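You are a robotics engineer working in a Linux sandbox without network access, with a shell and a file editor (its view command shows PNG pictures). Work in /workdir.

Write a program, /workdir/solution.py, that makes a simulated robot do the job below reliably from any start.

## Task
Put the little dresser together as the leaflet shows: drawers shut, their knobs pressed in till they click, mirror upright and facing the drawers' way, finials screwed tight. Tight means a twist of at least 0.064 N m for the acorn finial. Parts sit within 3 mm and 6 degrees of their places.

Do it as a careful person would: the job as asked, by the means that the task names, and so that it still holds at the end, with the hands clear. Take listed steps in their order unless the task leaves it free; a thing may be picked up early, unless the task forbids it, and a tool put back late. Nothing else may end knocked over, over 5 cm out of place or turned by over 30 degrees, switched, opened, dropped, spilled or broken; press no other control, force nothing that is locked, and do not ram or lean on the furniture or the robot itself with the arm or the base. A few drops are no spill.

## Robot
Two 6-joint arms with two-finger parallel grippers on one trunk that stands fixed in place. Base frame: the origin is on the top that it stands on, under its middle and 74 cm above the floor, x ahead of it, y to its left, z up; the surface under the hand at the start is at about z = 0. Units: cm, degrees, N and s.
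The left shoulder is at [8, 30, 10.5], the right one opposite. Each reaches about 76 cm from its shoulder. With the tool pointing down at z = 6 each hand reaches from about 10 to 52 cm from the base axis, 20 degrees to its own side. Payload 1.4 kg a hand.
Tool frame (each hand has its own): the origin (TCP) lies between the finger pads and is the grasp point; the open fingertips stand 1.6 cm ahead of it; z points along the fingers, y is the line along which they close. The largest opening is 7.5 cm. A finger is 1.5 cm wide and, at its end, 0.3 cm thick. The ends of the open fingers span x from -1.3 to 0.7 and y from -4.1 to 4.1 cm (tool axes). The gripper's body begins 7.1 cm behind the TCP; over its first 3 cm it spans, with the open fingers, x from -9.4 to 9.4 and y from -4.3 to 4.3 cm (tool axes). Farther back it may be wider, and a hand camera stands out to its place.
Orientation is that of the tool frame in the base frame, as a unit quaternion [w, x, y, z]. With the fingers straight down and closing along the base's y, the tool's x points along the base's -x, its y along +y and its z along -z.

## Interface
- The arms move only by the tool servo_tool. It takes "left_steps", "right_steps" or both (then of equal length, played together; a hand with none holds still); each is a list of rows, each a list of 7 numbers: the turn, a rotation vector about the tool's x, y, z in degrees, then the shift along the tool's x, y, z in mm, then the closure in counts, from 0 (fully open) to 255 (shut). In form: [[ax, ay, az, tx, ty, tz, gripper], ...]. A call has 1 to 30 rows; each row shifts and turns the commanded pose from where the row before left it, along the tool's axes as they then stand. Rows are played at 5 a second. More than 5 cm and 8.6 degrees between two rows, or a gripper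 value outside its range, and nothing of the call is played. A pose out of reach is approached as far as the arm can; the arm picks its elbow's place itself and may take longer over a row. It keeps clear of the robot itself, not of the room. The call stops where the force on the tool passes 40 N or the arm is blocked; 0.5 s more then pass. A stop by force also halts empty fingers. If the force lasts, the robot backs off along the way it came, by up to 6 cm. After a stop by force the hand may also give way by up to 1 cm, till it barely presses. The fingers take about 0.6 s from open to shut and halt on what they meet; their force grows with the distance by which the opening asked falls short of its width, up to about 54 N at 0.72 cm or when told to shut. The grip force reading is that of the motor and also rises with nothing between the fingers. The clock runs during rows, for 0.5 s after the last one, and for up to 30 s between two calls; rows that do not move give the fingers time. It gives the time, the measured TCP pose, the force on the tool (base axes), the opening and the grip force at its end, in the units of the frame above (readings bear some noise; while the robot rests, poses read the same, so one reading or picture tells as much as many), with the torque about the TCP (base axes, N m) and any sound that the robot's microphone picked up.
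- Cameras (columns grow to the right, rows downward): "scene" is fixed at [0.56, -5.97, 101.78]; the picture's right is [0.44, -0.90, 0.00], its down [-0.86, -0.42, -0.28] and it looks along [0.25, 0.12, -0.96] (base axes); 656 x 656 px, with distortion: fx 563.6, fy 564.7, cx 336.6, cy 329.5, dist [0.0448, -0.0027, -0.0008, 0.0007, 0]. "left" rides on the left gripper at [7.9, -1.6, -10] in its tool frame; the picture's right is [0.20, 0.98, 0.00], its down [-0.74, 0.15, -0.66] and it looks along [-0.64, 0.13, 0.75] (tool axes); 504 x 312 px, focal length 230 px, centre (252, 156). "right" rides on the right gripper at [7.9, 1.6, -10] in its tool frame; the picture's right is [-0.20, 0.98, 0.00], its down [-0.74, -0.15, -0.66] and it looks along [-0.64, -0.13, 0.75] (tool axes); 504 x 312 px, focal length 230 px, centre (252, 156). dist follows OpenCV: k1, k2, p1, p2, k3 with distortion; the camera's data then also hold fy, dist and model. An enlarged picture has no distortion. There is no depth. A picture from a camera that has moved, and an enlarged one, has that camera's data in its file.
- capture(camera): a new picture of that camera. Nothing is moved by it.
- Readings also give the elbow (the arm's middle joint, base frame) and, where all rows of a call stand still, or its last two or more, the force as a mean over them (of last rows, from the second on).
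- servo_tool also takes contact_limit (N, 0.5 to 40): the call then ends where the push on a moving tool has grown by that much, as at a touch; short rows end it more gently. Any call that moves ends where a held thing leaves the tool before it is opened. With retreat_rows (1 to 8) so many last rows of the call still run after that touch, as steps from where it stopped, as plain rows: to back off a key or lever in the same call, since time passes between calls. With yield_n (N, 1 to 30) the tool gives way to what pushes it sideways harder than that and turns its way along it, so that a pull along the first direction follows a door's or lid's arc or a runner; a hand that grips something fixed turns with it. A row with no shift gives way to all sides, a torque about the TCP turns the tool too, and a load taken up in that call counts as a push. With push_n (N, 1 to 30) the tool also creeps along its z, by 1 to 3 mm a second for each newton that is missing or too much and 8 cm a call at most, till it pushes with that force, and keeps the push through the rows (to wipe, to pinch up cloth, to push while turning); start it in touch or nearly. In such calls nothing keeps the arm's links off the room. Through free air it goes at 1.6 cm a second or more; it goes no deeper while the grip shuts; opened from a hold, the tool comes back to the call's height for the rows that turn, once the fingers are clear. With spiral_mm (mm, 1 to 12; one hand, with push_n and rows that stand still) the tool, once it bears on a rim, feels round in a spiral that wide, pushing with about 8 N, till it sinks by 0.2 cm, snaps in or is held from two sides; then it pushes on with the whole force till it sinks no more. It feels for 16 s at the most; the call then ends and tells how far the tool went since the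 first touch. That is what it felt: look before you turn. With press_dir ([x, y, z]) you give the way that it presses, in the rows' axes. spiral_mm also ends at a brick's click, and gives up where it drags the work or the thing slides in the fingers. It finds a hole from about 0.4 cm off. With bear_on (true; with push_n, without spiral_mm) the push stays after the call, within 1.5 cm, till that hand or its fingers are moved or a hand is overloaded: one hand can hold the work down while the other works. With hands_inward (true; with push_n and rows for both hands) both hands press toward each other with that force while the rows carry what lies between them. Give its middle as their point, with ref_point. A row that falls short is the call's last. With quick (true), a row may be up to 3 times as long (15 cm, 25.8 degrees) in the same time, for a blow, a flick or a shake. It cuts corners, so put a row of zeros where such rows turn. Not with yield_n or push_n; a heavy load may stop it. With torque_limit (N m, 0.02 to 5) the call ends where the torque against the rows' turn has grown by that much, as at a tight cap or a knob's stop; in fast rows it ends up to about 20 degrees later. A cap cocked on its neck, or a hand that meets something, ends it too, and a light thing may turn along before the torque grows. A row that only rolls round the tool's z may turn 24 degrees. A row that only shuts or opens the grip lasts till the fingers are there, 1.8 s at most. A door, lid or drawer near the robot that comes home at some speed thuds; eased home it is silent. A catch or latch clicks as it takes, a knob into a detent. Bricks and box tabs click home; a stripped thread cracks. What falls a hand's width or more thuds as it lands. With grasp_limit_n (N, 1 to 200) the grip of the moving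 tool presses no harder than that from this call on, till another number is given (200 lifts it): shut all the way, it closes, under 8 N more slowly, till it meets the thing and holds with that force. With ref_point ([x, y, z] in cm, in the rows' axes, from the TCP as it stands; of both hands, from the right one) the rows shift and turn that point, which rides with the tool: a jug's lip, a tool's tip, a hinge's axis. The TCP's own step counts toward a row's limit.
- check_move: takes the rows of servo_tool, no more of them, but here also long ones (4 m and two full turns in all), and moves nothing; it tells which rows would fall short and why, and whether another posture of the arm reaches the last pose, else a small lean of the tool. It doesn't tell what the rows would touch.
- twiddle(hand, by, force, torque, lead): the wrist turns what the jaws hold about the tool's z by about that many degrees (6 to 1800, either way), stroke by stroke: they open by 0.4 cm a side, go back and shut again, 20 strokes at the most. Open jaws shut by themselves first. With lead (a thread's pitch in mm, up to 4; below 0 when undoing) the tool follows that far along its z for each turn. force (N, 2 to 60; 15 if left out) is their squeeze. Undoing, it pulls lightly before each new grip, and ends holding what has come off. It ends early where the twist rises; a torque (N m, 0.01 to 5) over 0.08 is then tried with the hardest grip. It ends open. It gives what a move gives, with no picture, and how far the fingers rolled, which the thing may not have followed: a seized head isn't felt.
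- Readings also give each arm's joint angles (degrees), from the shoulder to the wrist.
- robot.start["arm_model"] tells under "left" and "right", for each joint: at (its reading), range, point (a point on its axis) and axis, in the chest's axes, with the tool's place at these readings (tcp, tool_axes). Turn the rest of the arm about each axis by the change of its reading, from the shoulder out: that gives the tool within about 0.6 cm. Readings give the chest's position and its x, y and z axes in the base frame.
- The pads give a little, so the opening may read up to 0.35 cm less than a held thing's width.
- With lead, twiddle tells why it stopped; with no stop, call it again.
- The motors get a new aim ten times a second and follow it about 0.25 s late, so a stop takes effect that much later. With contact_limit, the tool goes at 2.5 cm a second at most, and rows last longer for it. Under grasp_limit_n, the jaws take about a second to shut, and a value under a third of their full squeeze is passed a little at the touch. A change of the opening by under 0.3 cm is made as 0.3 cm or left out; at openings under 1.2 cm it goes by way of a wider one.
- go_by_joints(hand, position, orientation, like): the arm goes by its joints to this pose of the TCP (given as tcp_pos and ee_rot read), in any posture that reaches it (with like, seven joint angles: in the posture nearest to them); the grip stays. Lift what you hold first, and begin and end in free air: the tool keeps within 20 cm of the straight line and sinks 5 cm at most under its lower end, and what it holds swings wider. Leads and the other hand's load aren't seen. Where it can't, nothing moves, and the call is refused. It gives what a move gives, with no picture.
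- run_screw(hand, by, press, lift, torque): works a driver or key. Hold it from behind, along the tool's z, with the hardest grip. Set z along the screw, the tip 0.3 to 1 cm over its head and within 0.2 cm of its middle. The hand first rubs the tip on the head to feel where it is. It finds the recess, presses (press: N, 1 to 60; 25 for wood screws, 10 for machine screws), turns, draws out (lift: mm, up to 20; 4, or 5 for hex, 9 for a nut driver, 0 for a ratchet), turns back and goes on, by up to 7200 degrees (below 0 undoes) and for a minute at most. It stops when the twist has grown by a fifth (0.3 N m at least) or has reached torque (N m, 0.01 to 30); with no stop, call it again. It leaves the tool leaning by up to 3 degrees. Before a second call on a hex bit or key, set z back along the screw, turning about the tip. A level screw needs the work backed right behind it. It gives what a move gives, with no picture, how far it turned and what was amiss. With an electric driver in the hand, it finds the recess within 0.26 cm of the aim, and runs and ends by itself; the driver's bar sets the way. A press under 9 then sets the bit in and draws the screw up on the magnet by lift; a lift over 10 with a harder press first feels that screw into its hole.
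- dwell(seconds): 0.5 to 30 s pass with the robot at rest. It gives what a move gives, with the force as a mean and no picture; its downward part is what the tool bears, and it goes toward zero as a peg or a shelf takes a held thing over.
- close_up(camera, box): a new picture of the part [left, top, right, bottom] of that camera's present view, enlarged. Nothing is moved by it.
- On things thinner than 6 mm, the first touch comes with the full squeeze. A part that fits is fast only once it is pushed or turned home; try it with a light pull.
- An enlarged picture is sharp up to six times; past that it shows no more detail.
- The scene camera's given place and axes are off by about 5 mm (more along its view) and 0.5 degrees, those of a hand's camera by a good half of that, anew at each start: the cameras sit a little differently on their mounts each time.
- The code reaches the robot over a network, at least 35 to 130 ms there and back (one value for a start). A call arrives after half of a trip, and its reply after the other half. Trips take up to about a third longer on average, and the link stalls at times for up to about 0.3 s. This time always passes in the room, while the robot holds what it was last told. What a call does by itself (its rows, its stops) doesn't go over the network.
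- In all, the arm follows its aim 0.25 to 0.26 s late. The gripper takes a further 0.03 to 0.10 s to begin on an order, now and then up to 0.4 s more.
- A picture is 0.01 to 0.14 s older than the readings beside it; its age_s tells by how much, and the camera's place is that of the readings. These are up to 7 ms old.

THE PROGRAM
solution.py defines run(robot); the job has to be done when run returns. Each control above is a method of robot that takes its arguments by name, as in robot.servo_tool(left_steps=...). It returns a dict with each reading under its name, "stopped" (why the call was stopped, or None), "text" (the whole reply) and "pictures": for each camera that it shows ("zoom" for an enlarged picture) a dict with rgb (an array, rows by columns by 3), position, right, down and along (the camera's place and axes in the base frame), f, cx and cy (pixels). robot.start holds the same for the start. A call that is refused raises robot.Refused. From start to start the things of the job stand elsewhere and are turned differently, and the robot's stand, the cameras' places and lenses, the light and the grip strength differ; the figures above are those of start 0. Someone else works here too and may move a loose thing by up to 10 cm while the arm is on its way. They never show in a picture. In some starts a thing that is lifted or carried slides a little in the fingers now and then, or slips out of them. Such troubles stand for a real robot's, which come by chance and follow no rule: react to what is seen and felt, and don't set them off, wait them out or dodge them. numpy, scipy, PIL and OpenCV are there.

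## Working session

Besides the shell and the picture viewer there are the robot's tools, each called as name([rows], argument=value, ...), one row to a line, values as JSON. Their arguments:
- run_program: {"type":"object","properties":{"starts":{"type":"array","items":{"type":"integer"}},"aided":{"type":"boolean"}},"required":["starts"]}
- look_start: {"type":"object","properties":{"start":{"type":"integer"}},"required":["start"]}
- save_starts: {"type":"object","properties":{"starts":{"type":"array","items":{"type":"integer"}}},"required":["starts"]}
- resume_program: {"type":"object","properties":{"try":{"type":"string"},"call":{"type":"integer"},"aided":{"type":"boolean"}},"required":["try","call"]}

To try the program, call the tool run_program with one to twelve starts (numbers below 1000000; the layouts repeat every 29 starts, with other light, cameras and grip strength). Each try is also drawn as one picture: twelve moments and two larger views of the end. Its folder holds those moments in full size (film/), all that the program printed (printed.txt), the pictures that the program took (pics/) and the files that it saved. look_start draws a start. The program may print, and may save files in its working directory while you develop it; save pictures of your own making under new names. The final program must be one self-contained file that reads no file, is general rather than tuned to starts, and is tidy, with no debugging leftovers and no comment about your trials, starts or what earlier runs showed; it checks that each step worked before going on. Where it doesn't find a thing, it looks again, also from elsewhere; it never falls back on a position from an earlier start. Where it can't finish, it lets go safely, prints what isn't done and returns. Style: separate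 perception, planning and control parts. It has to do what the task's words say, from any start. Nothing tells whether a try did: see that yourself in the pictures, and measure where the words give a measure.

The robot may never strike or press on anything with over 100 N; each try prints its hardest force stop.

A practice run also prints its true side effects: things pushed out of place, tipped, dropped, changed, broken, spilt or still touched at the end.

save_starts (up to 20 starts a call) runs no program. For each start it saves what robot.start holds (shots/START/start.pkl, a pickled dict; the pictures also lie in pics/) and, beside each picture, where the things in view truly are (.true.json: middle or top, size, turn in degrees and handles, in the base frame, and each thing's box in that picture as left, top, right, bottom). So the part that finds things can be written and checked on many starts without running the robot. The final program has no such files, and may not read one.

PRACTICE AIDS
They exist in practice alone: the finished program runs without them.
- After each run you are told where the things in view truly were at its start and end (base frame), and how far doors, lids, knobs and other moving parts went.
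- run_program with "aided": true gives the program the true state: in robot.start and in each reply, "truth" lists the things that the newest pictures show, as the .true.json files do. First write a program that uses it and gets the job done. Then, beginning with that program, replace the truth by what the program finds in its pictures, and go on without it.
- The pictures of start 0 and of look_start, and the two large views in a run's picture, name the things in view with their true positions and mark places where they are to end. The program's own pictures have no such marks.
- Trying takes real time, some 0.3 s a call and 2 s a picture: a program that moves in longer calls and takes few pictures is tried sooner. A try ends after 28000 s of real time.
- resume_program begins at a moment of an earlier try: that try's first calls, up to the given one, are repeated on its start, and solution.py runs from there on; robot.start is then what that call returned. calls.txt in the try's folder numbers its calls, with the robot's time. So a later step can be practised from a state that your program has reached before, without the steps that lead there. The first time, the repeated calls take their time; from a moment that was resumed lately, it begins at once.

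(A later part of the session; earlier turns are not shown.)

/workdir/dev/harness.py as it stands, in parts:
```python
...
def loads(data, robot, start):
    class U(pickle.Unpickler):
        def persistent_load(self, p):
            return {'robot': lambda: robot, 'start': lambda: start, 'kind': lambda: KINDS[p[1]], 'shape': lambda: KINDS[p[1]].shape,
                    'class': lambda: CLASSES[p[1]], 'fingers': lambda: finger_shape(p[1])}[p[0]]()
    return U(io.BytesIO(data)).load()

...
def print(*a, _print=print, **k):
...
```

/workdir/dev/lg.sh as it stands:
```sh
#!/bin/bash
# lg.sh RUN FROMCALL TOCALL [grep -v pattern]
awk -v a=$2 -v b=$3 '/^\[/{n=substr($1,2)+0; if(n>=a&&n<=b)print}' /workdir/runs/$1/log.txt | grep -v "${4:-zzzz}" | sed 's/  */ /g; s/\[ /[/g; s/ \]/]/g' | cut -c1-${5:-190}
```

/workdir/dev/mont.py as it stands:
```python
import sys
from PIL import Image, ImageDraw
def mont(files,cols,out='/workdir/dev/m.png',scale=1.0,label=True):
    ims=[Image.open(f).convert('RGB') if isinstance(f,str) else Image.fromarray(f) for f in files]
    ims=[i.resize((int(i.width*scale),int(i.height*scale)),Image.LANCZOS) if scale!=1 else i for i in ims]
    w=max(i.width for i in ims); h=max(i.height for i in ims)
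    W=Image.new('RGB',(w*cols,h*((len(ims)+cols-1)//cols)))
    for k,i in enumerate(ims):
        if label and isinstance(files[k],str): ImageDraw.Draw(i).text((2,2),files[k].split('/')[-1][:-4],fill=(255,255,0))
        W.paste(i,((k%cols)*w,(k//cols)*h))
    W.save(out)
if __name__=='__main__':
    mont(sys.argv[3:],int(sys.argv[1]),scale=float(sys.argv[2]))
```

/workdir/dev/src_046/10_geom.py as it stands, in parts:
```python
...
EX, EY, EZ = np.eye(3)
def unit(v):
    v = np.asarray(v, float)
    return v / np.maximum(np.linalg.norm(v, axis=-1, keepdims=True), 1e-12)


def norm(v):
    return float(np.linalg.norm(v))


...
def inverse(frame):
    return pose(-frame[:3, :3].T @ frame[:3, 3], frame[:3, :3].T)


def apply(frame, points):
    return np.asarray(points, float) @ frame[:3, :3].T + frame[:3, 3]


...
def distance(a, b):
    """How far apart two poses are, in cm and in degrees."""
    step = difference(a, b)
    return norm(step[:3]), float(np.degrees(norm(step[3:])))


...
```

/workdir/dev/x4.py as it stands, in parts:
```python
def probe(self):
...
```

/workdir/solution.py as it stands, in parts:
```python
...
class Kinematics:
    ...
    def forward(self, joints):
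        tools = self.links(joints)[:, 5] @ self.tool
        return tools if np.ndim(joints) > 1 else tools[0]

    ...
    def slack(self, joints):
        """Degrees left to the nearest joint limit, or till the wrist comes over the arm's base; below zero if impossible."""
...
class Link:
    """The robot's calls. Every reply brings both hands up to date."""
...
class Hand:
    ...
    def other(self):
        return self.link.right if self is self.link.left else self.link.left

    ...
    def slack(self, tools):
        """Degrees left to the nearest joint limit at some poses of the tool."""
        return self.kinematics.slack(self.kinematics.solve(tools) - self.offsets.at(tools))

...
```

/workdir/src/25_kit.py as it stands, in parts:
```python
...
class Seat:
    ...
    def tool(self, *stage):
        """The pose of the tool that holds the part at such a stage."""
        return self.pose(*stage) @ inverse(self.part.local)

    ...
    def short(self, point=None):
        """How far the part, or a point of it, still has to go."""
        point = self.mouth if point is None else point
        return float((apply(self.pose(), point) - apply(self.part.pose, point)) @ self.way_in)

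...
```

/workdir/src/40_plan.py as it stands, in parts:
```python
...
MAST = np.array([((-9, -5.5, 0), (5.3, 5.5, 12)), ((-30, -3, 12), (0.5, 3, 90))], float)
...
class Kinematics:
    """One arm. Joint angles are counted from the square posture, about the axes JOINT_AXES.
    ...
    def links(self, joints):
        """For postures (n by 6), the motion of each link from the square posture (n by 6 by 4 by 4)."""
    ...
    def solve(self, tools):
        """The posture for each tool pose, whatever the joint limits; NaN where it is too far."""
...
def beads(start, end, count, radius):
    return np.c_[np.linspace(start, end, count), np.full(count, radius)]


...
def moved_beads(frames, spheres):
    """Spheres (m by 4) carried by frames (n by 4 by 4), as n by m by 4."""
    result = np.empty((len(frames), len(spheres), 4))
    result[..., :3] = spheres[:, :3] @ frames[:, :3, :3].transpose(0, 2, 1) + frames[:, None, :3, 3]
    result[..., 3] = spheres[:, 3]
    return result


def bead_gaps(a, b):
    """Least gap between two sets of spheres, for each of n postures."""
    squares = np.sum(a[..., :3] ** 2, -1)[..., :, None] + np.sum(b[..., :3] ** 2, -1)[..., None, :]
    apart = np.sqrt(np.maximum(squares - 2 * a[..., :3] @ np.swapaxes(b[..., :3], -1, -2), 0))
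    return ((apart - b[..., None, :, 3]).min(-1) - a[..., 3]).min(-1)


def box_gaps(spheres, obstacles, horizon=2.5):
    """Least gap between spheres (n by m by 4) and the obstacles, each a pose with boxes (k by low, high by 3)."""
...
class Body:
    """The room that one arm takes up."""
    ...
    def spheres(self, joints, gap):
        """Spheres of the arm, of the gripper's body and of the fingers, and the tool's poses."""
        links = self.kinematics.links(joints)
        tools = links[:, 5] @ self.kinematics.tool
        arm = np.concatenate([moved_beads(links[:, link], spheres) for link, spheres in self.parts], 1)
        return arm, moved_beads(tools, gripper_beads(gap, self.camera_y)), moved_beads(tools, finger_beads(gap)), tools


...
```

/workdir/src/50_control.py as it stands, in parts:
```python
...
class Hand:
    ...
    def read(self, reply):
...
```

```bash
cd /workdir; dev/lg.sh 048_start16 108 215 'TRUE\|review\|measure\|glide\|press\|check' 200 | head -48; echo; dev/lg.sh 048_start17 105 120 'TRUE\|review\|measure\|glide\|press\|check' 200; echo;  dev/lg.sh 048_start5 96 108 'TRUE\|review\|measure\|check' 200
```

```text
[114 210s] gap left 0 15 -> 0.0 13.7
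[123 222s] REPLY ['left hand out of reach, approached as far as the arm can: row 8 (row 8: the arm would meet the other arm; short by 0.5 cm and 0.0 degrees)'] None ['truth']
[123 222s] AIM ANEW left [0. -0.35 -1.88 2.23 0. 0.] -> [0. -0.05 -0.37 0.43 0. 0.]
[134 234s] travel right to [27.63 -29.66 19.55] q [0. -28. 22. -24. 0. 0.] left [0.13 -0.38 0.72 -0.43 -0.73 2.06] cpu 0.1
[135 239s] travel left to [25.78 0.68 10.09] q [-52. 27. -12. -14. 0. 28.] left [0.25 0.79 -0.19 0.33 -0.27 0.01] cpu 0.0
[136 239s] == drawer 2
[136 239s] take drawer left z [-0.03 0. -1.] x [-0. 1. 0.] depth 0.3 score 6.97
[137 241s] gap left 2.9 None -> 2.9 0.0
[137 241s] near limit left [-52. 26.5 -24.7 -3.6 -1.4 28.]
[139 249s] travel left to [31.99 26.09 8.38] q [-17. 2. 22. -22. -0. -73.] left [0.41 -0.32 0.17 0.11 -0.03 -1.13] cpu 0.1
[143 249s] near limit left [-18.4 8.6 -0.8 -3.4 14.7 -79.2]
[144 252s] travel left to [35.33 29.08 16.97] q [-18. 7. 1. -5. 15. -79.] left [0.13 0.06 0.08 -0.4 0.18 -0.58] cpu 0.0
[145 252s] find drawer False 0.42 [36.53 26.09 2.82] cpu 0.2
[147 261s] travel left to [35.48 19.52 15.59] q [-12. 10. -4. -6. 0. 79.] left [0.29 -0.08 -0.11 0.47 -0.24 0.16] cpu 0.0
[148 261s] find drawer False 0.42 [36.53 26.09 2.82] cpu 0.1
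[150 270s] REPLY ['right hand out of reach, approached as far as the arm can: row 1 (row 1: the arm would meet the other arm; short by 0.7 cm and 2.0 degrees)'] None ['truth']
[151 271s] AIM ANEW right [-2.94 23.45 24.47 3.39 -23.51 -37.1] -> [0.39 0. 0.41 0.53 0. 0.]
[152 273s] REPLY ['left hand out of reach, approached as far as the arm can: row 2 (row 2: the arm would meet the other arm; short by 0.3 cm and 1.0 degrees)'] None ['truth']
[153 274s] AIM ANEW left [0. 0. 0. 0. 0. 0.] -> [0. 0. 0. 0. 0. 0.]
[153 274s] TROUBLE drawer 2: a move was cut short: the arm would meet the other arm < recover ease_off relax play
[162 276s] find drawer False 0.42 [36.53 26.09 2.82] cpu 0.1
[163 276s] find drawer False 0.42 [36.53 26.09 2.82] cpu 0.1
[164 281s] REPLY ['right hand out of reach, approached as far as the arm can: row 1 (row 1: the arm would meet the other arm; short by 2.8 cm and 5.0 degrees)'] None ['truth']
[165 282s] AIM ANEW right [-1.53 43.62 -8.01 14.99 -31.28 -27.43] -> [0. 0. 0. 0. 0. 0.]
[174 285s] find drawer False 0.42 [36.53 26.09 2.82] cpu 0.1
[175 285s] find drawer False 0.42 [36.53 26.09 2.82] cpu 0.1
[176 290s] REPLY ['right hand out of reach, approached as far as the arm can: row 1 (row 1: the arm would meet the other arm; short by 2.8 cm and 5.0 degrees)'] None ['truth']
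[177 290s] AIM ANEW right [-0.42 41.02 -4.39 16.29 -27.27 -25.52] -> [0. 0. 0. 0. 0. 0.]
[186 294s] find drawer False 0.42 [36.53 26.09 2.82] cpu 0.1
[187 294s] find drawer False 0.42 [36.53 26.09 2.82] cpu 0.1
[188 298s] REPLY ['right hand out of reach, approached as far as the arm can: row 1 (row 1: the arm would meet the other arm; short by 2.9 cm and 5.0 degrees)'] None ['truth']
[189 299s] AIM ANEW right [-0.34 40.93 -4.24 16.28 -27.34 -25.53] -> [0. 0. 0. 0. 0. 0.]
[198 303s] find drawer False 0.42 [36.53 26.09 2.82] cpu 0.1
[199 303s] find drawer False 0.42 [36.53 26.09 2.82] cpu 0.1
[200 308s] REPLY ['right hand out of reach, approached as far as the arm can: row 1 (row 1: the arm would meet the other arm; short by 2.8 cm and 5.0 degrees)'] None ['truth']
[201 308s] AIM ANEW right [-0.34 40.92 -4.17 16.28 -27.26 -25.26] -> [0. 0. 0. 0. 0. 0.]
[210 312s] find drawer False 0.42 [36.53 26.09 2.82] cpu 0.1
[211 312s] find drawer False 0.42 [36.53 26.09 2.82] cpu 0.1
[211 312s] FAILED drawer 2 Trouble('drawer 2 failed')
[211 312s] Traceback (most recent call last):
[211 312s] end pics 111 cpu 71 wall 558

[105 213s] gap left 4.359999999999999 None -> 4.39 0.0
[106 217s] travel left to [23.98 1.09 13.59] q [-54. 24. -16. -7. 0. 35.] left [0.29 -0.01 0.28 -0.64 -0.02 0.17] cpu 0.0
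[110 217s] near limit right [13.2 -45.2 25.9 -2.6 10.3 54.6]
[112 227s] REPLY ["right hand out of reach, approached as far as the arm can: row 9 (row 9: the arm would meet the robot's body; short by 0.6 cm and 2.0 degrees)"] None ['truth']
[113 228s] AIM ANEW right [0. 1.66 0.71 -0.43 -0.42 0.] -> [0. 0. 0. 0. -0.31 0.]
[114 229s] REPLY ["right hand out of reach, approached as far as the arm can: row 1 (row 1: the arm would meet the robot's body; short by 0.4 cm and 1.0 degrees)"] None ['truth']
[114 229s] AIM ANEW right [-0.31 1.27 0.7 -0.13 -0.45 0.23] -> [0. 0. 0. 0. -0.29 0.]

[97 163s] glide left want [3.82 3.54 -5.37 2.08 -0.02 -3.76] left [0.55 0.97 -0.86 -0.53 0.79 0.07] err [0.76 -0.19 -0.32]
[98 167s] press left [1.5 -0.1 -0.] (0.3, 14) moved [0.74 -0.27 -0.17] turned [0.2 0.1 0.]
[103 170s] gap left 3.0599999999999996 None -> 3.06 0.1
[104 172s] REPLY ['left hand out of reach, approached as far as the arm can: row 2 (row 2: the arm would meet the other arm; short by 0.3 cm and 1.0 degrees)'] None ['truth']
[105 172s] AIM ANEW left [-7.01 -8.93 10.22 -8.88 20.63 5.11] -> [0. -0.34 0. 0. 0. 0.]
[105 172s] TROUBLE drawer 1: a move was cut short: the arm would meet the other arm < put_drawer leave let_go glide follow play
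```

```bash
cd /workdir/dev; cat > z4.py <<'E'
from lib import *
def groups(h,q):
    arm,gr,fi,_=h.body.spheres(q[None],h.gap); arm,gr,fi=arm[0],gr[0],fi[0]
    return dict(base=arm[:4],upper=arm[4:10],elbow=arm[10:12],fore=arm[12:18],wrist=arm[18:],plate=gr[:25],motor=gr[25:28],camarm=gr[28:33],cam=gr[33:],fingers=fi)
def report(run,c):
    fs=sorted(int(f[-8:-4]) for f in glob.glob(f'/workdir/runs/{run}/m[0-9]*.pkl')); n=min(f for f in fs if f>=c)
    job,_,_=loads(open(f'/workdir/runs/{run}/m{n:04d}.pkl','rb').read(),None,None); L,R=job.link.hands
    for tag,ql,qr in (('read',L.joints,R.joints),('cmd',L.kinematics.solve(L.command),R.kinematics.solve(R.command))):
        a,b=groups(L,ql),groups(R,qr)
        gaps=sorted((round(float(bead_gaps(a[i],b[j])),1),i,j) for i in a for j in b)
        own=sorted((round(float(bead_gaps(g[i],g[j])),1),s,i,j) for s,g in (('L',a),('R',b)) for i in ('wrist','plate','motor','camarm','cam','fingers') for j in ('base','upper'))
        mast=sorted((round(float(box_gaps(g[i][None],[(np.eye(4),MAST)],9)[0]),1),s,i) for s,g in (('L',a),('R',b)) for i in g)
        print(run,c,n,tag,ql.round(0),qr.round(0),gaps[:3],own[:2],mast[:1])
for a in sys.argv[1:]:
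    r,c=a.split(':'); report('048_start'+r,int(c))
E
python3 z4.py 16:123 16:153 16:165 5:105 17:114 0:600; cd ..; grep -hE "would meet" runs/048_start*/log.txt | sed 's/.*row [0-9]*: //; s/; short.*//' | sort | uniq -c; grep -E "would meet" runs/048_start*/log.txt | grep REPLY | sed 's/runs.048_start//; s/.log.txt:\[/:/; s/ .*\(left\|right\) hand.*would meet/ \1/; s/; short.*//' | tr '\n' ';'
```

```text
048_start16 123 133 read [-69.  18.   6. -34.  23. -23.] [ 34.  36. -29. -10.   9. -97.] [(3.1, 'wrist', 'elbow'), (4.6, 'wrist', 'upper'), (6.2, 'wrist', 'fore')] [(14.0, 'L', 'cam', 'upper'), (16.5, 'L', 'camarm', 'upper')] [(9.0, 'L', 'base')]
048_start16 123 133 cmd [-69.  17.   6. -34.  23. -23.] [ 34.  37. -31.  -9.  10. -98.] [(2.3, 'wrist', 'elbow'), (4.0, 'wrist', 'upper'), (6.0, 'wrist', 'fore')] [(14.0, 'L', 'cam', 'upper'), (16.5, 'L', 'camarm', 'upper')] [(9.0, 'L', 'base')]
048_start16 153 161 read [-11.  11.  -4.  -6.  -0.  79.] [ 78.  16. -48. -46.   7. -24.] [(3.5, 'elbow', 'fingers'), (7.0, 'fore', 'fingers'), (9.7, 'elbow', 'plate')] [(18.3, 'L', 'wrist', 'upper'), (18.6, 'L', 'plate', 'upper')] [(5.0, 'R', 'cam')]
048_start16 153 161 cmd [-11.  11.  -5.  -6.  -0.  79.] [ 78.  17. -49. -46.   7. -25.] [(3.1, 'elbow', 'fingers'), (6.6, 'fore', 'fingers'), (9.3, 'elbow', 'plate')] [(18.2, 'L', 'wrist', 'upper'), (18.5, 'L', 'plate', 'upper')] [(5.0, 'R', 'cam')]
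048_start16 165 173 read [-11.  11.  -4.  -6.  -0.  79.] [ 78.  17. -49. -46.   7. -24.] [(3.5, 'elbow', 'fingers'), (7.0, 'fore', 'fingers'), (9.7, 'elbow', 'plate')] [(18.3, 'L', 'wrist', 'upper'), (18.7, 'L', 'plate', 'upper')] [(5.0, 'R', 'cam')]
048_start16 165 173 cmd [-11.  11.  -5.  -6.  -0.  79.] [ 78.  17. -49. -46.   7. -25.] [(3.1, 'elbow', 'fingers'), (6.6, 'fore', 'fingers'), (9.4, 'elbow', 'plate')] [(18.2, 'L', 'wrist', 'upper'), (18.5, 'L', 'plate', 'upper')] [(5.0, 'R', 'cam')]
048_start5 105 115 read [-65.  39. -25. -16.   4. -29.] [ 24.  29. -16. -16.  16. -68.] [(3.4, 'wrist', 'fore'), (4.2, 'wrist', 'elbow'), (5.4, 'fore', 'fore')] [(13.9, 'L', 'cam', 'upper'), (16.2, 'L', 'camarm', 'upper')] [(9.0, 'L', 'base')]
048_start5 105 115 cmd [-65.  39. -25. -16.   4. -29.] [ 23.  30. -18. -15.  15. -68.] [(3.0, 'wrist', 'fore'), (3.3, 'wrist', 'elbow'), (5.2, 'fore', 'elbow')] [(13.9, 'L', 'cam', 'upper'), (16.2, 'L', 'camarm', 'upper')] [(9.0, 'L', 'base')]
048_start17 114 122 read [-55.  24. -17.  -8.   1.  37.] [ 75. -21.  46. -13.  -7.  32.] [(3.9, 'cam', 'wrist'), (5.5, 'camarm', 'wrist'), (7.1, 'plate', 'wrist')] [(1.4, 'R', 'fingers', 'base'), (1.8, 'R', 'cam', 'upper')] [(6.0, 'R', 'motor')]
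048_start17 114 122 cmd [-55.  24. -17.  -9.   1.  37.] [ 75. -21.  46. -14.  -6.  32.] [(3.9, 'cam', 'wrist'), (5.5, 'camarm', 'wrist'), (7.3, 'plate', 'wrist')] [(1.4, 'R', 'fingers', 'base'), (1.7, 'R', 'cam', 'upper')] [(6.0, 'R', 'motor')]
048_start0 600 625 read [ -4.  19. -29.  -9. -42. -65.] [ 71.  44. -60.  -6. -47. 113.] [(2.6, 'elbow', 'wrist'), (3.5, 'fore', 'wrist'), (6.5, 'plate', 'fingers')] [(19.2, 'L', 'cam', 'upper'), (20.1, 'L', 'camarm', 'upper')] [(8.0, 'R', 'elbow')]
048_start0 600 625 cmd [ -3.  19. -29.  -9. -43. -66.] [ 71.  46. -62.  -6. -47. 113.] [(2.4, 'elbow', 'wrist'), (3.4, 'fore', 'wrist'), (6.4, 'upper', 'wrist')] [(19.3, 'L', 'cam', 'upper'), (20.1, 'L', 'wrist', 'upper')] [(8.0, 'R', 'elbow')]
      1 [1019 1709s] TROUBLE finial 2: a move was cut short: the arm would meet the robot's body < put_finial fetch pick_up move lift glide follow play
      1 [105 172s] TROUBLE drawer 1: a move was cut short: the arm would meet the other arm < put_drawer leave let_go glide follow play
      1 [123 222s] TROUBLE drawer 1: a move was cut short: the arm would meet the other arm < put_drawer shut_drawer glide follow play
      1 [153 274s] TROUBLE drawer 2: a move was cut short: the arm would meet the other arm < recover ease_off relax play
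      1 [600 903s] TROUBLE finial 1: a move was cut short: the arm would meet the other arm < put_finial enter line_up settle glide follow play
      1 [917 1596s] TROUBLE finial 2: a move was cut short: the arm would meet the robot's body < put_finial fetch pick_up move take approach settle glide follow play
      1 [945 1616s] TROUBLE finial 2: a move was cut short: the arm would meet the robot's body < put_finial fetch pick_up move take approach glide follow play
      1 [965 1631s] TROUBLE finial 2: a move was cut short: the arm would meet the robot's body < put_finial fetch pick_up move take approach glide follow play
      1 [990 1664s] TROUBLE finial 2: a move was cut short: the arm would meet the robot's body < put_finial fetch pick_up move take approach settle glide follow play
     13 the arm would meet the other arm
     14 the arm would meet the robot's body
0:599 right the other arm;0:626 right the other arm;12:243 left the other arm;14:260 left the other arm;14:917 right the robot's body;14:945 right the robot's body;14:965 right the robot's body;14:975 right the robot's body;14:990 right the robot's body;14:1019 right the robot's body;16:123 left the other arm;16:150 right the other arm;16:152 left the other arm;16:164 right the other arm;16:176 right the other arm;16:188 right the other arm;16:200 right the other arm;17:12 right the robot's body;17:13 right the robot's body;17:112 right the robot's body;17:114 right the robot's body;2:404 left the other arm;5:104 left the other arm;7:6 right the robot's body;7:7 right the robot's body;8:2 right the robot's body;8:4 right the robot's body;
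```

```bash
cd /workdir/dev; cat build.py; cat > probe.py <<'E'

def run(robot):
    link = Link(robot); L, R = link.hands; out = []
    rnd = np.random.default_rng(int(abs(robot.start['left_tcp_pos'][0] * 1000 + robot.start['right_tcp_pos'][2] * 77)))
    def sph(h, q):
        a, g, f, t = h.body.spheres(np.atleast_2d(q), 7.5); return np.concatenate([a, g, f[:, ::3]], 1), a, g, f, t
    def own(h, q):
        s, a, g, f, t = sph(h, q)
        return np.minimum(bead_gaps(np.concatenate([a[:, 18:], g, f], 1), a[:, :10]), box_gaps(s[:, 4:], [(np.eye(4), MAST)], 9))
    def rand(h, wide=False):
        s = -1 if h is L else 1
        q = rnd.uniform([-10, -30, -55, -80, -70, -110], [75, 40, 55, -6, 70, 110]); q[0] *= s
        if wide: q = rnd.uniform([-100, -60, 0, -150, -80, -112], [100, 30, 72, -6, 80, 112])
        return q
    def fine(h, qs): return h.kinematics.slack(qs).min() > 2 and h.kinematics.forward(qs)[:, 2, 3].min() > 1
    def ask(ql, qr):
        rows = {h.side + '_steps': h.rows([h.command] + list(h.kinematics.forward(q))) for h, q in ((L, ql), (R, qr))}
        try: return str(robot.check_move(**rows).get('text'))
        except robot.Refused as e: return 'REFUSED ' + str(e)
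    while len(out) < 260:
        if len(out) % 5 < 3:
            qa, qb = rand(L), rand(R); ql, qr = np.linspace(L.joints, qa, 11)[1:], np.linspace(R.joints, qb, 11)[1:]
            if not (fine(L, ql) and fine(R, qr)) or own(L, ql).min() < 3 or own(R, qr).min() < 3: continue
            g = bead_gaps(sph(L, ql)[0], sph(R, qr)[0])
            if g.min() < 5 or g[-1] > 9: continue
            for _ in range(30):
                d = rnd.normal(0, 9, 6); mover = rnd.integers(2)
                l2, r2 = np.linspace(qa, qa + d * (mover == 0), 21)[1:], np.linspace(qb, qb + d * (mover == 1), 21)[1:]
                if fine(L, l2) and fine(R, r2) and own(L, l2).min() > 3 and own(R, r2).min() > 3 and bead_gaps(sph(L, l2[-1])[0], sph(R, r2[-1])[0])[0] < -1.5: break
            else: continue
            ql, qr = np.vstack([ql, l2]), np.vstack([qr, r2])
        else:
            h = link.hands[rnd.integers(2)]; qa = rand(h, True); q = np.linspace(h.joints, qa, 13)[1:]
            if not fine(h, q): continue
            g = own(h, q)
            if g.min() < 3 or g[-1] > 6: continue
            for _ in range(30):
                q2 = np.linspace(qa, qa + rnd.normal(0, 9, 6), 19)[1:]
                if fine(h, q2) and own(h, q2[-1])[0] < -1.5: break
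            else: continue
            q = np.vstack([q, q2]); still = np.tile(h.other.joints, (30, 1))
            if bead_gaps(sph(h, q)[0], sph(h.other, still)[0]).min() < 6: continue
            ql, qr = (q, still) if h is L else (still, q)
        out.append((ql, qr, ask(ql, qr)))
        if len(out) < 4: print(out[-1][2][:600])
    pickle.dump((out, {k: robot.start[k] for k in ('arm_model', 'chest position')}, L.body.camera_y, R.body.camera_y), open('probe.pkl', 'wb'))
E
python3 build.py probe.py; tail -3 ../solution.py | cut -c1-100
```

```text
import sys,glob,base64,zlib,re
# usage: build.py final | [last=STEP] [resume=runs/X/state_name_call.pkl] [extra.py ...]
t=''.join(open(f).read() for f in sorted(glob.glob('/workdir/src/*.py')))
if 'final' not in sys.argv:
    t+=open('/workdir/dev/harness.py').read()
    for a in sys.argv[1:]:
        if a.startswith('last='): t+='\nLAST=%r\n'%a[5:]
        elif a.startswith('first='): t+='\nFIRST=%r\n'%a[6:]
        elif a.startswith('resume='):
            f=glob.glob(a[7:]+'*')[0]; c=int(re.findall(r'(\d+)\.pkl',f)[0]); print(f,'call',c)
            t+='\nRESUME=%r\nRESUME_CALL=%d\n'%(base64.b64encode(zlib.compress(open(f,'rb').read())).decode(),c)
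        else: t+='\n'+open(a).read()
open('/workdir/solution.py','w').write(t.rstrip('\n')+'\n'); compile(t,'solution.py','exec')
        out.append((ql, qr, ask(ql, qr)))
        if len(out) < 4: print(out[-1][2][:600])
    pickle.dump((out, {k: robot.start[k] for k in ('arm_model', 'chest position')}, L.body.camera_y,
```

run_program(starts=[0,5,14])

```text
start 0: the program ran to its end; ended at 78 s after 260 calls; force stops 0; side effects: none; picture: runs/049_start0/film.png
truly, at the start (base frame, cm): little teal chest middle [26.8, 3.8, 4.9], turned -90.0 degrees; little drawer middle [21.5, 24.2, 2.8], turned -90.0 degrees; little drawer middle [35.0, 24.3, 2.8], turned -90.0 degrees; scalloped rail middle [26.4, -19.7, 2.4], turned -90.0 degrees; mirror post middle [19.3, -14.3, 8.4], turned -90.0 degrees; mirror post middle [19.4, -20.3, 8.4], turned 90.0 degrees; arched mirror middle [34.4, -19.7, 7.8], turned -90.0 degrees; brass drawer knob middle [20.7, 35.3, 2.4], turned -90.0 degrees; brass drawer knob middle [28.7, 35.3, 2.4], turned -90.0 degrees; acorn finial middle [16.5, -26.1, 1.8], turned 158.0 degrees; acorn finial middle [29.7, -29.8, 1.8], turned 124.0 degrees; yellow t-shirt middle [58.9, 20.6, 3.5], its own corners (two of the hem, then the upper outer ends) [[61.3, 14.6, 0.1], [56.6, 19.7, 0.1], [60.0, 31.2, 0.1], [62.8, 23.0, 0.1]], the middle of its top edge [61.0, 22.2, 7.7], 17% lying open; dresser leaflet middle [58.4, -11.0, 13.3], turned -90.0 degrees; dresser project board middle [28.7, 3.8, 1.4], turned -90.0 degrees
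truly, at the end (base frame, cm): little teal chest middle [26.8, 3.8, 4.9], turned -90.0 degrees; little drawer middle [21.5, 24.2, 2.8], turned -90.0 degrees; little drawer middle [35.0, 24.3, 2.8], turned -90.0 degrees; scalloped rail middle [26.4, -19.7, 2.4], turned -90.0 degrees; mirror post middle [19.3, -14.3, 8.4], turned -90.0 degrees; mirror post middle [19.4, -20.3, 8.4], turned 90.0 degrees; arched mirror middle [34.4, -19.7, 7.8], turned -90.0 degrees; brass drawer knob middle [20.7, 35.3, 2.4], turned -90.0 degrees; brass drawer knob middle [28.7, 35.3, 2.4], turned -90.0 degrees; acorn finial middle [16.5, -26.1, 1.8], turned 158.0 degrees; acorn finial middle [29.7, -29.8, 1.8], turned 124.0 degrees; yellow t-shirt middle [58.9, 20.6, 3.5], its own corners (two of the hem, then the upper outer ends) [[61.3, 14.6, 0.1], [56.6, 19.7, 0.1], [60.0, 31.2, 0.1], [62.8, 23.0, 0.1]], the middle of its top edge [61.0, 22.2, 7.7], 17% lying open; dresser leaflet middle [58.4, -11.0, 13.3], turned -90.0 degrees; dresser project board middle [28.7, 3.8, 1.4], turned -90.0 degrees
every row is in reach
left hand would fall short: row 25, 26, 27, 28, 29, 30 (row 25: the arm would meet the other arm; short by 0.4 cm and 1.0 degrees; another posture of the arm reaches the last pose)
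every row is in reach

start 5: the program ran to its end; ended at 85 s after 260 calls; force stops 0; side effects: none; picture: runs/049_start5/film.png
truly, at the start (base frame, cm): little teal chest middle [31.2, 1.8, 4.9], turned -84.0 degrees; little drawer middle [28.0, 20.3, 2.8], turned -92.0 degrees; little drawer middle [41.5, 19.9, 2.8], turned -92.0 degrees; scalloped rail middle [31.3, -23.7, 2.4], turned -92.0 degrees; mirror post middle [24.4, -18.1, 8.4], turned -92.0 degrees; mirror post middle [23.4, -23.6, 8.3], turned 88.0 degrees; arched mirror middle [39.3, -24.0, 7.8], turned -92.0 degrees; brass drawer knob middle [27.8, 31.4, 2.4], turned -92.0 degrees; brass drawer knob middle [35.7, 31.2, 2.4], turned -92.0 degrees; acorn finial middle [17.8, -29.3, 1.3], turned -119.0 degrees; acorn finial middle [30.7, -37.2, 1.3], turned -106.0 degrees; yellow t-shirt middle [63.9, 15.6, 3.5], its own corners (two of the hem, then the upper outer ends) [[66.3, 9.6, 0.1], [61.6, 14.7, 0.1], [65.0, 26.2, 0.1], [67.8, 18.0, 0.1]], the middle of its top edge [66.0, 17.2, 7.7], 17% lying open; dresser project board middle [34.5, -0.4, 1.4], turned -92.0 degrees; dresser leaflet middle [63.0, -14.7, 13.3], turned -89.0 degrees; armchair leaflet middle [49.5, -26.6, -21.2], turned 0.0 degrees
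truly, at the end (base frame, cm): little teal chest middle [31.2, 1.8, 4.9], turned -84.0 degrees; little drawer middle [28.0, 20.3, 2.8], turned -92.0 degrees; little drawer middle [41.5, 19.9, 2.8], turned -92.0 degrees; scalloped rail middle [31.3, -23.7, 2.4], turned -92.0 degrees; mirror post middle [24.4, -18.1, 8.4], turned -92.0 degrees; mirror post middle [23.4, -23.6, 8.3], turned 88.0 degrees; arched mirror middle [39.3, -24.0, 7.8], turned -92.0 degrees; brass drawer knob middle [27.8, 31.4, 2.4], turned -92.0 degrees; brass drawer knob middle [35.7, 31.2, 2.4], turned -92.0 degrees; acorn finial middle [17.8, -29.3, 1.3], turned -119.0 degrees; acorn finial middle [30.7, -37.2, 1.3], turned -106.0 degrees; yellow t-shirt middle [63.9, 15.6, 3.5], its own corners (two of the hem, then the upper outer ends) [[66.3, 9.6, 0.1], [61.6, 14.7, 0.1], [65.0, 26.2, 0.1], [67.8, 18.0, 0.1]], the middle of its top edge [66.0, 17.2, 7.7], 17% lying open; dresser project board middle [34.5, -0.4, 1.4], turned -92.0 degrees; dresser leaflet middle [63.0, -14.7, 13.3], turned -89.0 degrees; armchair leaflet middle [49.5, -26.6, -21.2], turned 0.0 degrees
right hand would fall short: row 29, 30 (row 29: the arm would meet the other arm; short by 1.0 cm and 2.0 degrees; another posture of the arm reaches the last pose)
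left hand would fall short: row 21, 22, 23, 24, 25, 26, 27, 28, 29, 30 (row 21: the arm would meet the other arm; short by 0.3 cm and 1.0 degrees; another posture of the arm reaches the last pose)
left hand would fall short: row 26, 27, 28, 29, 30 (row 26: the arm would meet the other arm; short by 0.7 cm and 1.0 degrees; no clear posture reaches the last pose from here)

start 14: the program ran to its end; ended at 90 s after 260 calls; force stops 0; side effects: none; picture: runs/049_start14/film.png
truly, at the start (base frame, cm): little teal chest middle [26.4, 10.9, 4.9], turned -168.0 degrees; little drawer middle [22.9, 26.0, 2.8], turned -90.0 degrees; little drawer middle [36.4, 26.0, 2.8], turned -90.0 degrees; scalloped rail middle [27.5, -18.0, 2.4], turned -90.0 degrees; mirror post middle [20.5, -12.5, 8.4], turned -90.0 degrees; mirror post middle [20.5, -18.5, 8.4], turned 90.0 degrees; arched mirror middle [35.5, -18.0, 7.8], turned -90.0 degrees; brass drawer knob middle [22.3, 37.0, 2.4], turned -90.0 degrees; brass drawer knob middle [30.3, 37.0, 2.4], turned -90.0 degrees; acorn finial middle [11.7, -28.8, 1.2], turned 162.0 degrees; acorn finial middle [30.8, -7.2, 1.8], turned 72.0 degrees; yellow t-shirt middle [58.9, 20.6, 3.5], its own corners (two of the hem, then the upper outer ends) [[61.3, 14.6, 0.1], [56.6, 19.7, 0.1], [60.0, 31.2, 0.1], [62.8, 23.0, 0.1]], the middle of its top edge [61.0, 22.2, 7.7], 17% lying open; dresser leaflet middle [59.5, -13.1, 13.3], turned -89.0 degrees; dresser project board middle [30.0, 5.5, 1.4], turned -90.0 degrees
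truly, at the end (base frame, cm): little teal chest middle [26.4, 10.9, 4.9], turned -168.0 degrees; little drawer middle [22.9, 26.0, 2.8], turned -90.0 degrees; little drawer middle [36.4, 26.0, 2.8], turned -90.0 degrees; scalloped rail middle [27.5, -18.0, 2.4], turned -90.0 degrees; mirror post middle [20.5, -12.5, 8.4], turned -90.0 degrees; mirror post middle [20.5, -18.5, 8.4], turned 90.0 degrees; arched mirror middle [35.5, -18.0, 7.8], turned -90.0 degrees; brass drawer knob middle [22.3, 37.0, 2.4], turned -90.0 degrees; brass drawer knob middle [30.3, 37.0, 2.4], turned -90.0 degrees; acorn finial middle [11.7, -28.8, 1.2], turned 162.0 degrees; acorn finial middle [30.8, -7.2, 1.8], turned 72.0 degrees; yellow t-shirt middle [58.9, 20.6, 3.5], its own corners (two of the hem, then the upper outer ends) [[61.3, 14.6, 0.1], [56.6, 19.7, 0.1], [60.0, 31.2, 0.1], [62.8, 23.0, 0.1]], the middle of its top edge [61.0, 22.2, 7.7], 17% lying open; dresser leaflet middle [59.5, -13.1, 13.3], turned -89.0 degrees; dresser project board middle [30.0, 5.5, 1.4], turned -90.0 degrees
left hand would fall short: row 23, 24, 25, 26, 27, 28, 29, 30 (row 23: the arm would meet the other arm; short by 0.6 cm and 0.0 degrees; another posture of the arm reaches the last pose)
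left hand would fall short: row 21, 22, 23, 24, 25, 26, 27, 28, 29, 30 (row 21: the arm would meet the other arm; short by 1.8 cm and 2.0 degrees; another posture of the arm reaches the last pose)
left hand would fall short: row 22, 23, 24, 25, 26, 27, 28, 29, 30 (row 22: the arm would meet the other arm; short by 0.4 cm and 1.0 degrees; another posture of the arm reaches the last pose)
```

```bash
cd /workdir/dev; cat > pr.py <<'E'
from lib import *
import re
def load():
    data=[]
    for f in sorted(glob.glob('/workdir/runs/049_start*/probe.pkl')):
        out,st,cl,cr=pickle.load(open(f,'rb'))
        K=[Kinematics(st['arm_model'][s],np.array(st['chest position'])) for s in ('left','right')]; Bd=[Body(k,c) for k,c in zip(K,(cl,cr))]
        for ql,qr,t in out:
            ms=re.findall(r'(left|right) hand would fall short.*?row (\d+): ([^;]*); short by ([\d.]+) cm and ([\d.]+)',t)
            if not ms: data.append((Bd,ql,qr,None,'free',None)); continue
            m=min(ms,key=lambda m:int(m[1])); n=int(m[1])-1; i=m[0]=='right'
            if n<10: continue
            q=(ql,qr)[i]; d=distance(K[i].forward(q[n-1]),K[i].forward(q[n]))
            share=np.clip(1-float(m[3])/max(d[0],1e-3),0,1) if d[0]>0.3 else 0.5
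            data.append((Bd,ql,qr,n-1+share,m[2],i))
    return data
def at(q,u): i=min(int(u),len(q)-2); return q[i]+(u-i)*(q[i+1]-q[i])
def groups(b,q):
    arm,gr,fi,_=b.spheres(q[None],7.5); arm,gr,fi=arm[0],gr[0],fi[0]
    return dict(base=arm[:4],upper=arm[4:10],elbow=arm[10:12],fore=arm[12:18],wrist=arm[18:],plate=gr[:25],motor=gr[25:28],camarm=gr[28:33],cam=gr[33:],fingers=fi)
if __name__=='__main__':
    import collections
    D=load(); print(collections.Counter(d[4] for d in D)); S=collections.defaultdict(list)
    for Bd,ql,qr,u,why_,i in D:
        if u is None: continue
        a,b=groups(Bd[0],at(ql,u)),groups(Bd[1],at(qr,u))
        if 'other' in why_:
            g=min((round(float(bead_gaps(a[i],b[j])),1),*sorted((i,j))) for i in a for j in b)
        elif 'body' in why_:
            x=(a,b)[i]
            g=min([(round(float(bead_gaps(x[i],x[j])),1),'own '+i,j) for i in ('wrist','plate','motor','camarm','cam','fingers') for j in ('base','upper')]+[(round(float(box_gaps(x[i][None],[(np.eye(4),MAST)],9)[0]),1),'own mast',i) for i in x])
        else: continue
        S[g[1:]].append(g[0])
    for k in sorted(S): print(k,len(S[k]),np.percentile(S[k],[0,25,50,75,100]).round(1))
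    print([ (b.kinematics.points.round(1).tolist(), b.kinematics.tool[:3,3].round(1)) for b in D[0][0]][0])
E
python3 pr.py
```

```text
Counter({'the arm would meet the other arm': 380, "the arm would meet the robot's body": 208, 'free': 192})
('base', 'fingers') 5 [-0.4  0.2  0.4  0.5  0.9]
('cam', 'elbow') 3 [0.  0.1 0.2 0.8 1.4]
('cam', 'fingers') 2 [-2.1 -1.6 -1.1 -0.6 -0.1]
('cam', 'fore') 10 [-1.1  0.1  0.4  0.6  1. ]
('cam', 'motor') 1 [-1.2 -1.2 -1.2 -1.2 -1.2]
('cam', 'plate') 2 [-2.2 -1.7 -1.2 -0.8 -0.3]
('cam', 'upper') 1 [-0.8 -0.8 -0.8 -0.8 -0.8]
('cam', 'wrist') 41 [-2.9 -1.5 -1.1 -0.7  0.4]
('elbow', 'fingers') 14 [-0.2  0.5  0.8  2.3  3.1]
('elbow', 'plate') 4 [0.2 0.4 0.6 1.  1.7]
('elbow', 'wrist') 5 [-0.3  0.2  0.3  2.3  3.1]
('fingers', 'fore') 38 [-0.4  0.2  0.6  1.2  1.6]
('fingers', 'motor') 9 [-2.6 -1.9 -1.7 -1.4 -1.3]
('fingers', 'plate') 12 [-2.5 -1.6 -1.4 -1.2 -0.5]
('fingers', 'upper') 3 [0.  0.1 0.2 0.4 0.7]
('fingers', 'wrist') 94 [-1.7 -0.7 -0.4  0.   1.5]
('fore', 'plate') 17 [-0.4  0.2  0.9  1.2  1.7]
('fore', 'wrist') 15 [-1.7 -0.4  0.1  0.6  0.9]
('motor', 'plate') 8 [-4.4 -3.8 -2.8 -0.8  0.5]
('motor', 'wrist') 6 [-1.8 -1.2 -1.  -0.9 -0.8]
('own cam', 'base') 70 [-1.6 -0.8 -0.2  0.3  6.1]
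('own cam', 'upper') 15 [-0.9 -0.2  0.1  0.4  0.7]
('own camarm', 'base') 1 [-0. -0. -0. -0. -0.]
('own fingers', 'base') 25 [-0.3  0.4  0.7  0.9  6. ]
('own mast', 'cam') 15 [-4.  -3.  -2.  -1.5  0. ]
('own mast', 'fingers') 17 [-2. -2. -2. -1. -1.]
('own mast', 'fore') 6 [-5.  -4.  -3.5 -2.2 -1. ]
('own mast', 'motor') 4 [-3.  -2.2 -1.5 -1.  -1. ]
('own mast', 'plate') 4 [-4.  -2.5 -2.  -2.  -2. ]
('own mast', 'wrist') 9 [-6. -3. -2. -1.  4.]
('own motor', 'base') 2 [-0.8 -0.6 -0.3 -0.   0.2]
('own plate', 'base') 40 [-1.  -0.4  0.3  1.2  3.7]
('plate', 'plate') 6 [-1.9 -1.9 -1.8 -1.7 -1.2]
('plate', 'upper') 1 [1.1 1.1 1.1 1.1 1.1]
('plate', 'wrist') 53 [-1.8 -1.2 -0.7 -0.4  0.6]
('wrist', 'wrist') 30 [-1.9 -1.5 -1.2 -0.6  0.3]
([[6.0, 30.0, 6.4], [8.0, 30.0, 10.5], [8.0, 30.0, 36.9], [32.5, 30.0, 42.9], [32.5, 30.0, 35.5], [32.5, 30.0, 32.0]], array([28.1, 30. , 18.9]))
```

```bash
cd /workdir/dev; cat > pr2.py <<'E'
from pr import *
LINK=dict(base=0,upper=1,elbow=2,fore=2,wrist=3)
def near(A,B):
    d=np.linalg.norm(A[:,None,:3]-B[None,:,:3],axis=2)-A[:,None,3]-B[None,:,3]; i,j=np.unravel_index(d.argmin(),d.shape)
    u=unit(B[j,:3]-A[i,:3]); return d[i,j], B[j,:3]-u*B[j,3]
D=load(); rows=[]
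for Bd,ql,qr,u,w,i in D:
    if u is None: continue
    q=[at(ql,u),at(qr,u)]; G=[groups(Bd[k],q[k]) for k in (0,1)]
    if 'other' in w:
        c=[(near(G[k][x],G[1-k][y]),k,x,y) for k in (0,1) for x in ('elbow','fore','upper','base') for y in G[0]]
        allmin=min(float(bead_gaps(G[0][x],G[1][y])) for x in G[0] for y in G[0])
    else:
        c=[(near(G[i][x],G[i][y]),int(i),x,y) for x in ('upper','base') for y in ('wrist','plate','motor','camarm','cam','fingers')]
        allmin=min([e[0][0] for e in c]+[float(box_gaps(G[i][x][None],[(np.eye(4),MAST)],9)[0]) for x in G[0]])
    (g,p),k,x,y=min(c,key=lambda e:e[0][0])
    if allmin>1.25:
        K=Bd[k].kinematics; Lk=K.links(q[k])[0,LINK[x]]; loc=apply(inverse(Lk),p)-K.points[(0,1,2)[LINK[x]]]
        rows.append((w[-5:],x,y,round(g,1),'LR'[k],loc.round(1).tolist(),(p-K.points[0]).round(1).tolist() if x=='base' else ''))
for r in sorted(rows): print(*r)
E
python3 pr2.py
```

```text
 body base cam 1.3 R [4.9, -1.4, -4.6] [3.4, -3.8, -4.6]
 body base cam 2.0 R [6.5, 3.7, 0.6] [4.4, -6.0, 0.6]
 body base cam 2.3 R [5.9, -1.6, -5.2] [2.6, -5.5, -5.2]
 body base cam 2.9 L [8.3, 0.9, 1.7] [-0.2, 8.3, 1.7]
 body base cam 3.8 L [8.3, 3.4, -0.1] [3.5, 8.3, -0.1]
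 body base cam 4.0 L [9.3, -2.6, 1.1] [0.8, -9.6, 1.1]
 body base cam 5.0 R [10.1, 2.4, 0.4] [3.3, 9.9, 0.4]
 body base cam 5.2 R [10.2, 3.3, 0.4] [2.5, 10.4, 0.4]
 body base cam 5.4 R [10.6, 0.7, 0.8] [0.0, 10.6, 0.8]
 body base cam 6.1 L [10.0, 0.3, -3.1] [2.2, 9.7, -3.1]
 body base fingers 4.0 R [9.8, 2.7, 4.3] [4.2, -9.3, 4.3]
 body base fingers 6.0 R [9.6, 1.7, -2.7] [3.7, -9.1, -2.7]
 body base plate 1.3 L [7.2, 1.6, 4.3] [3.9, 6.3, 4.3]
 body base plate 1.9 R [7.7, -2.9, 4.3] [4.8, -6.8, 4.3]
 body base plate 2.3 R [7.2, 4.5, 1.9] [5.7, 6.3, 1.9]
 body base plate 2.6 R [6.1, 4.6, -0.3] [5.9, 4.9, -0.3]
 body base plate 2.8 R [6.7, 6.0, 1.5] [3.3, 8.4, 1.5]
 body base plate 3.0 L [8.2, -4.6, 2.6] [3.0, -8.9, 2.6]
 body base plate 3.1 L [8.2, -5.1, 4.5] [7.7, 5.9, 4.5]
 body base plate 3.2 L [8.3, -5.0, 2.9] [2.4, -9.4, 2.9]
 body base plate 3.4 R [6.3, 5.4, -0.8] [4.9, -6.7, -0.8]
 body base plate 3.7 L [7.5, 4.8, -0.3] [5.1, 7.4, -0.3]
r arm elbow cam 1.4 R [4.0, 5.0, 9.2] 
r arm elbow fingers 2.3 L [3.8, -7.4, 6.2] 
r arm elbow fingers 2.3 R [2.3, 6.0, 9.5] 
r arm elbow fingers 2.4 L [4.3, -6.4, 8.9] 
r arm elbow fingers 2.6 L [2.3, 6.6, 9.2] 
r arm elbow fingers 3.1 R [2.1, 8.3, 4.6] 
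r arm elbow plate 1.7 R [0.2, 6.7, -1.7] 
r arm elbow wrist 2.3 R [4.3, 6.4, 8.6] 
r arm elbow wrist 3.1 L [2.7, -8.2, 5.6] 
r arm fore fingers 1.3 L [21.7, 1.1, 11.0] 
r arm fore fingers 1.3 L [25.3, -4.0, 9.1] 
r arm fore fingers 1.3 R [22.2, 4.4, 8.3] 
r arm fore fingers 1.4 L [22.5, -4.9, 5.1] 
r arm fore fingers 1.4 L [23.7, -4.9, 7.6] 
r arm fore fingers 1.4 R [6.2, 0.1, 10.9] 
r arm fore fingers 1.4 R [26.2, 4.7, 7.1] 
r arm fore fingers 1.5 L [23.9, -4.8, 8.1] 
r arm fore fingers 1.6 R [19.2, -1.5, 11.0] 
r arm fore plate 1.3 L [23.8, -4.2, 3.2] 
r arm fore plate 1.5 L [25.8, -5.1, 5.7] 
r arm fore plate 1.6 L [23.4, -5.1, 4.8] 
r arm fore plate 1.7 R [17.9, 5.1, 4.0] 
r arm fore plate 2.1 L [26.1, -4.7, 2.9] 
```

```bash
cd /workdir/dev; cat > pr3.py <<'E'
from pr import *
D=load(); own=[];two=[]
for Bd,ql,qr,u,w,i in D:
    if u is None: continue
    q=[at(ql,u),at(qr,u)]; G=[groups(Bd[k],q[k]) for k in (0,1)]
    if 'body' in w:
        g=G[i]; hand=np.vstack([g[k] for k in ('wrist','plate','motor','camarm','cam','fingers')]); K=Bd[i].kinematics
        own.append((hand-np.r_[K.points[0,:2],0,0],float(bead_gaps(hand,np.vstack([g['base'],g['upper']]))),float(box_gaps(np.vstack(list(g.values()))[None],[(np.eye(4),MAST)],9)[0]),float(bead_gaps(hand,g['upper'])),float(bead_gaps(hand,g['base']))))
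    else: two.append((Bd,q,G))
res=[]
for x1 in (2.5,3,3.5,4):
  for y in (9.5,10,10.5):
    for h in (5.5,6.5,7.5):
        box=[(np.eye(4),np.array([((-5,-y,0),(x1,y,h))],float))]
        g=np.array([min(box_gaps(o[0][None],box,9)[0],o[1]) for o in own if o[2]>0]); res.append((g.std(),x1,y,h,np.percentile(g,[0,10,50,90,100]).round(1)))
for r in sorted(res,key=lambda r:r[0])[:5]: print(r)
def arm(b,q,G,dy,c,r,fr):
    K=b.kinematics; e=K.points[2]+c; ex=moved_beads(K.links(q)[:,2],beads(e-dy*EY,e+dy*EY,2,r))[0]
    return np.vstack([v+((0,0,0,fr) if k=='fore' else 0) for k,v in G.items()]+[ex])
res=[]
for dy in (2.5,3.2,4):
  for c in ((2,0,5),(2.5,0,6),(3,0,7),(1.5,0,4)):
    for r in (4.2,4.7,5.2):
      for fr in (0,0.7):
        g=np.array([float(bead_gaps(*(arm(Bd[k],q[k],G[k],dy,np.array(c),r,fr) for k in (0,1)))) for Bd,q,G in two]); res.append((np.sum(np.maximum(g,0)**2)+0.02*np.sum(np.minimum(g,0)**2),dy,c,r,fr,np.percentile(g,[0,10,50,90,97,100]).round(1)))
for r in sorted(res,key=lambda r:r[0])[:5]: print(r)
E
python3 pr3.py
```

```text
(np.float64(0.6001177132472897), 3, 10.5, 5.5, array([-1.6, -1. ,  0. ,  0.6,  1.1]))
(np.float64(0.6005470880643958), 3, 9.5, 6.5, array([-1.6, -1. ,  0. ,  0.6,  1.1]))
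(np.float64(0.6007562381063477), 3, 9.5, 7.5, array([-1.6, -1. ,  0. ,  0.6,  1.1]))
(np.float64(0.6041056285980317), 3, 10, 7.5, array([-1.6, -1. ,  0. ,  0.6,  1.1]))
(np.float64(0.6049260660478967), 3, 10.5, 6.5, array([-1.6, -1. ,  0. ,  0.6,  1.1]))
(np.float64(28.16994228853111), 4, (2, 0, 5), 5.2, 0.7, array([-4.4, -1.6, -0.6,  0.4,  0.7,  1.4]))
(np.float64(28.35456804890164), 4, (2.5, 0, 6), 5.2, 0.7, array([-4.4, -1.7, -0.6,  0.4,  0.7,  1.4]))
(np.float64(29.2145165298899), 4, (3, 0, 7), 5.2, 0.7, array([-4.4, -1.7, -0.7,  0.4,  0.7,  1.4]))
(np.float64(29.389016483476976), 3.2, (2.5, 0, 6), 5.2, 0.7, array([-4.4, -1.6, -0.6,  0.4,  0.8,  1.4]))
(np.float64(29.552644168970687), 4, (2.5, 0, 6), 4.7, 0.7, array([-4.4, -1.6, -0.6,  0.4,  0.8,  1.4]))
```

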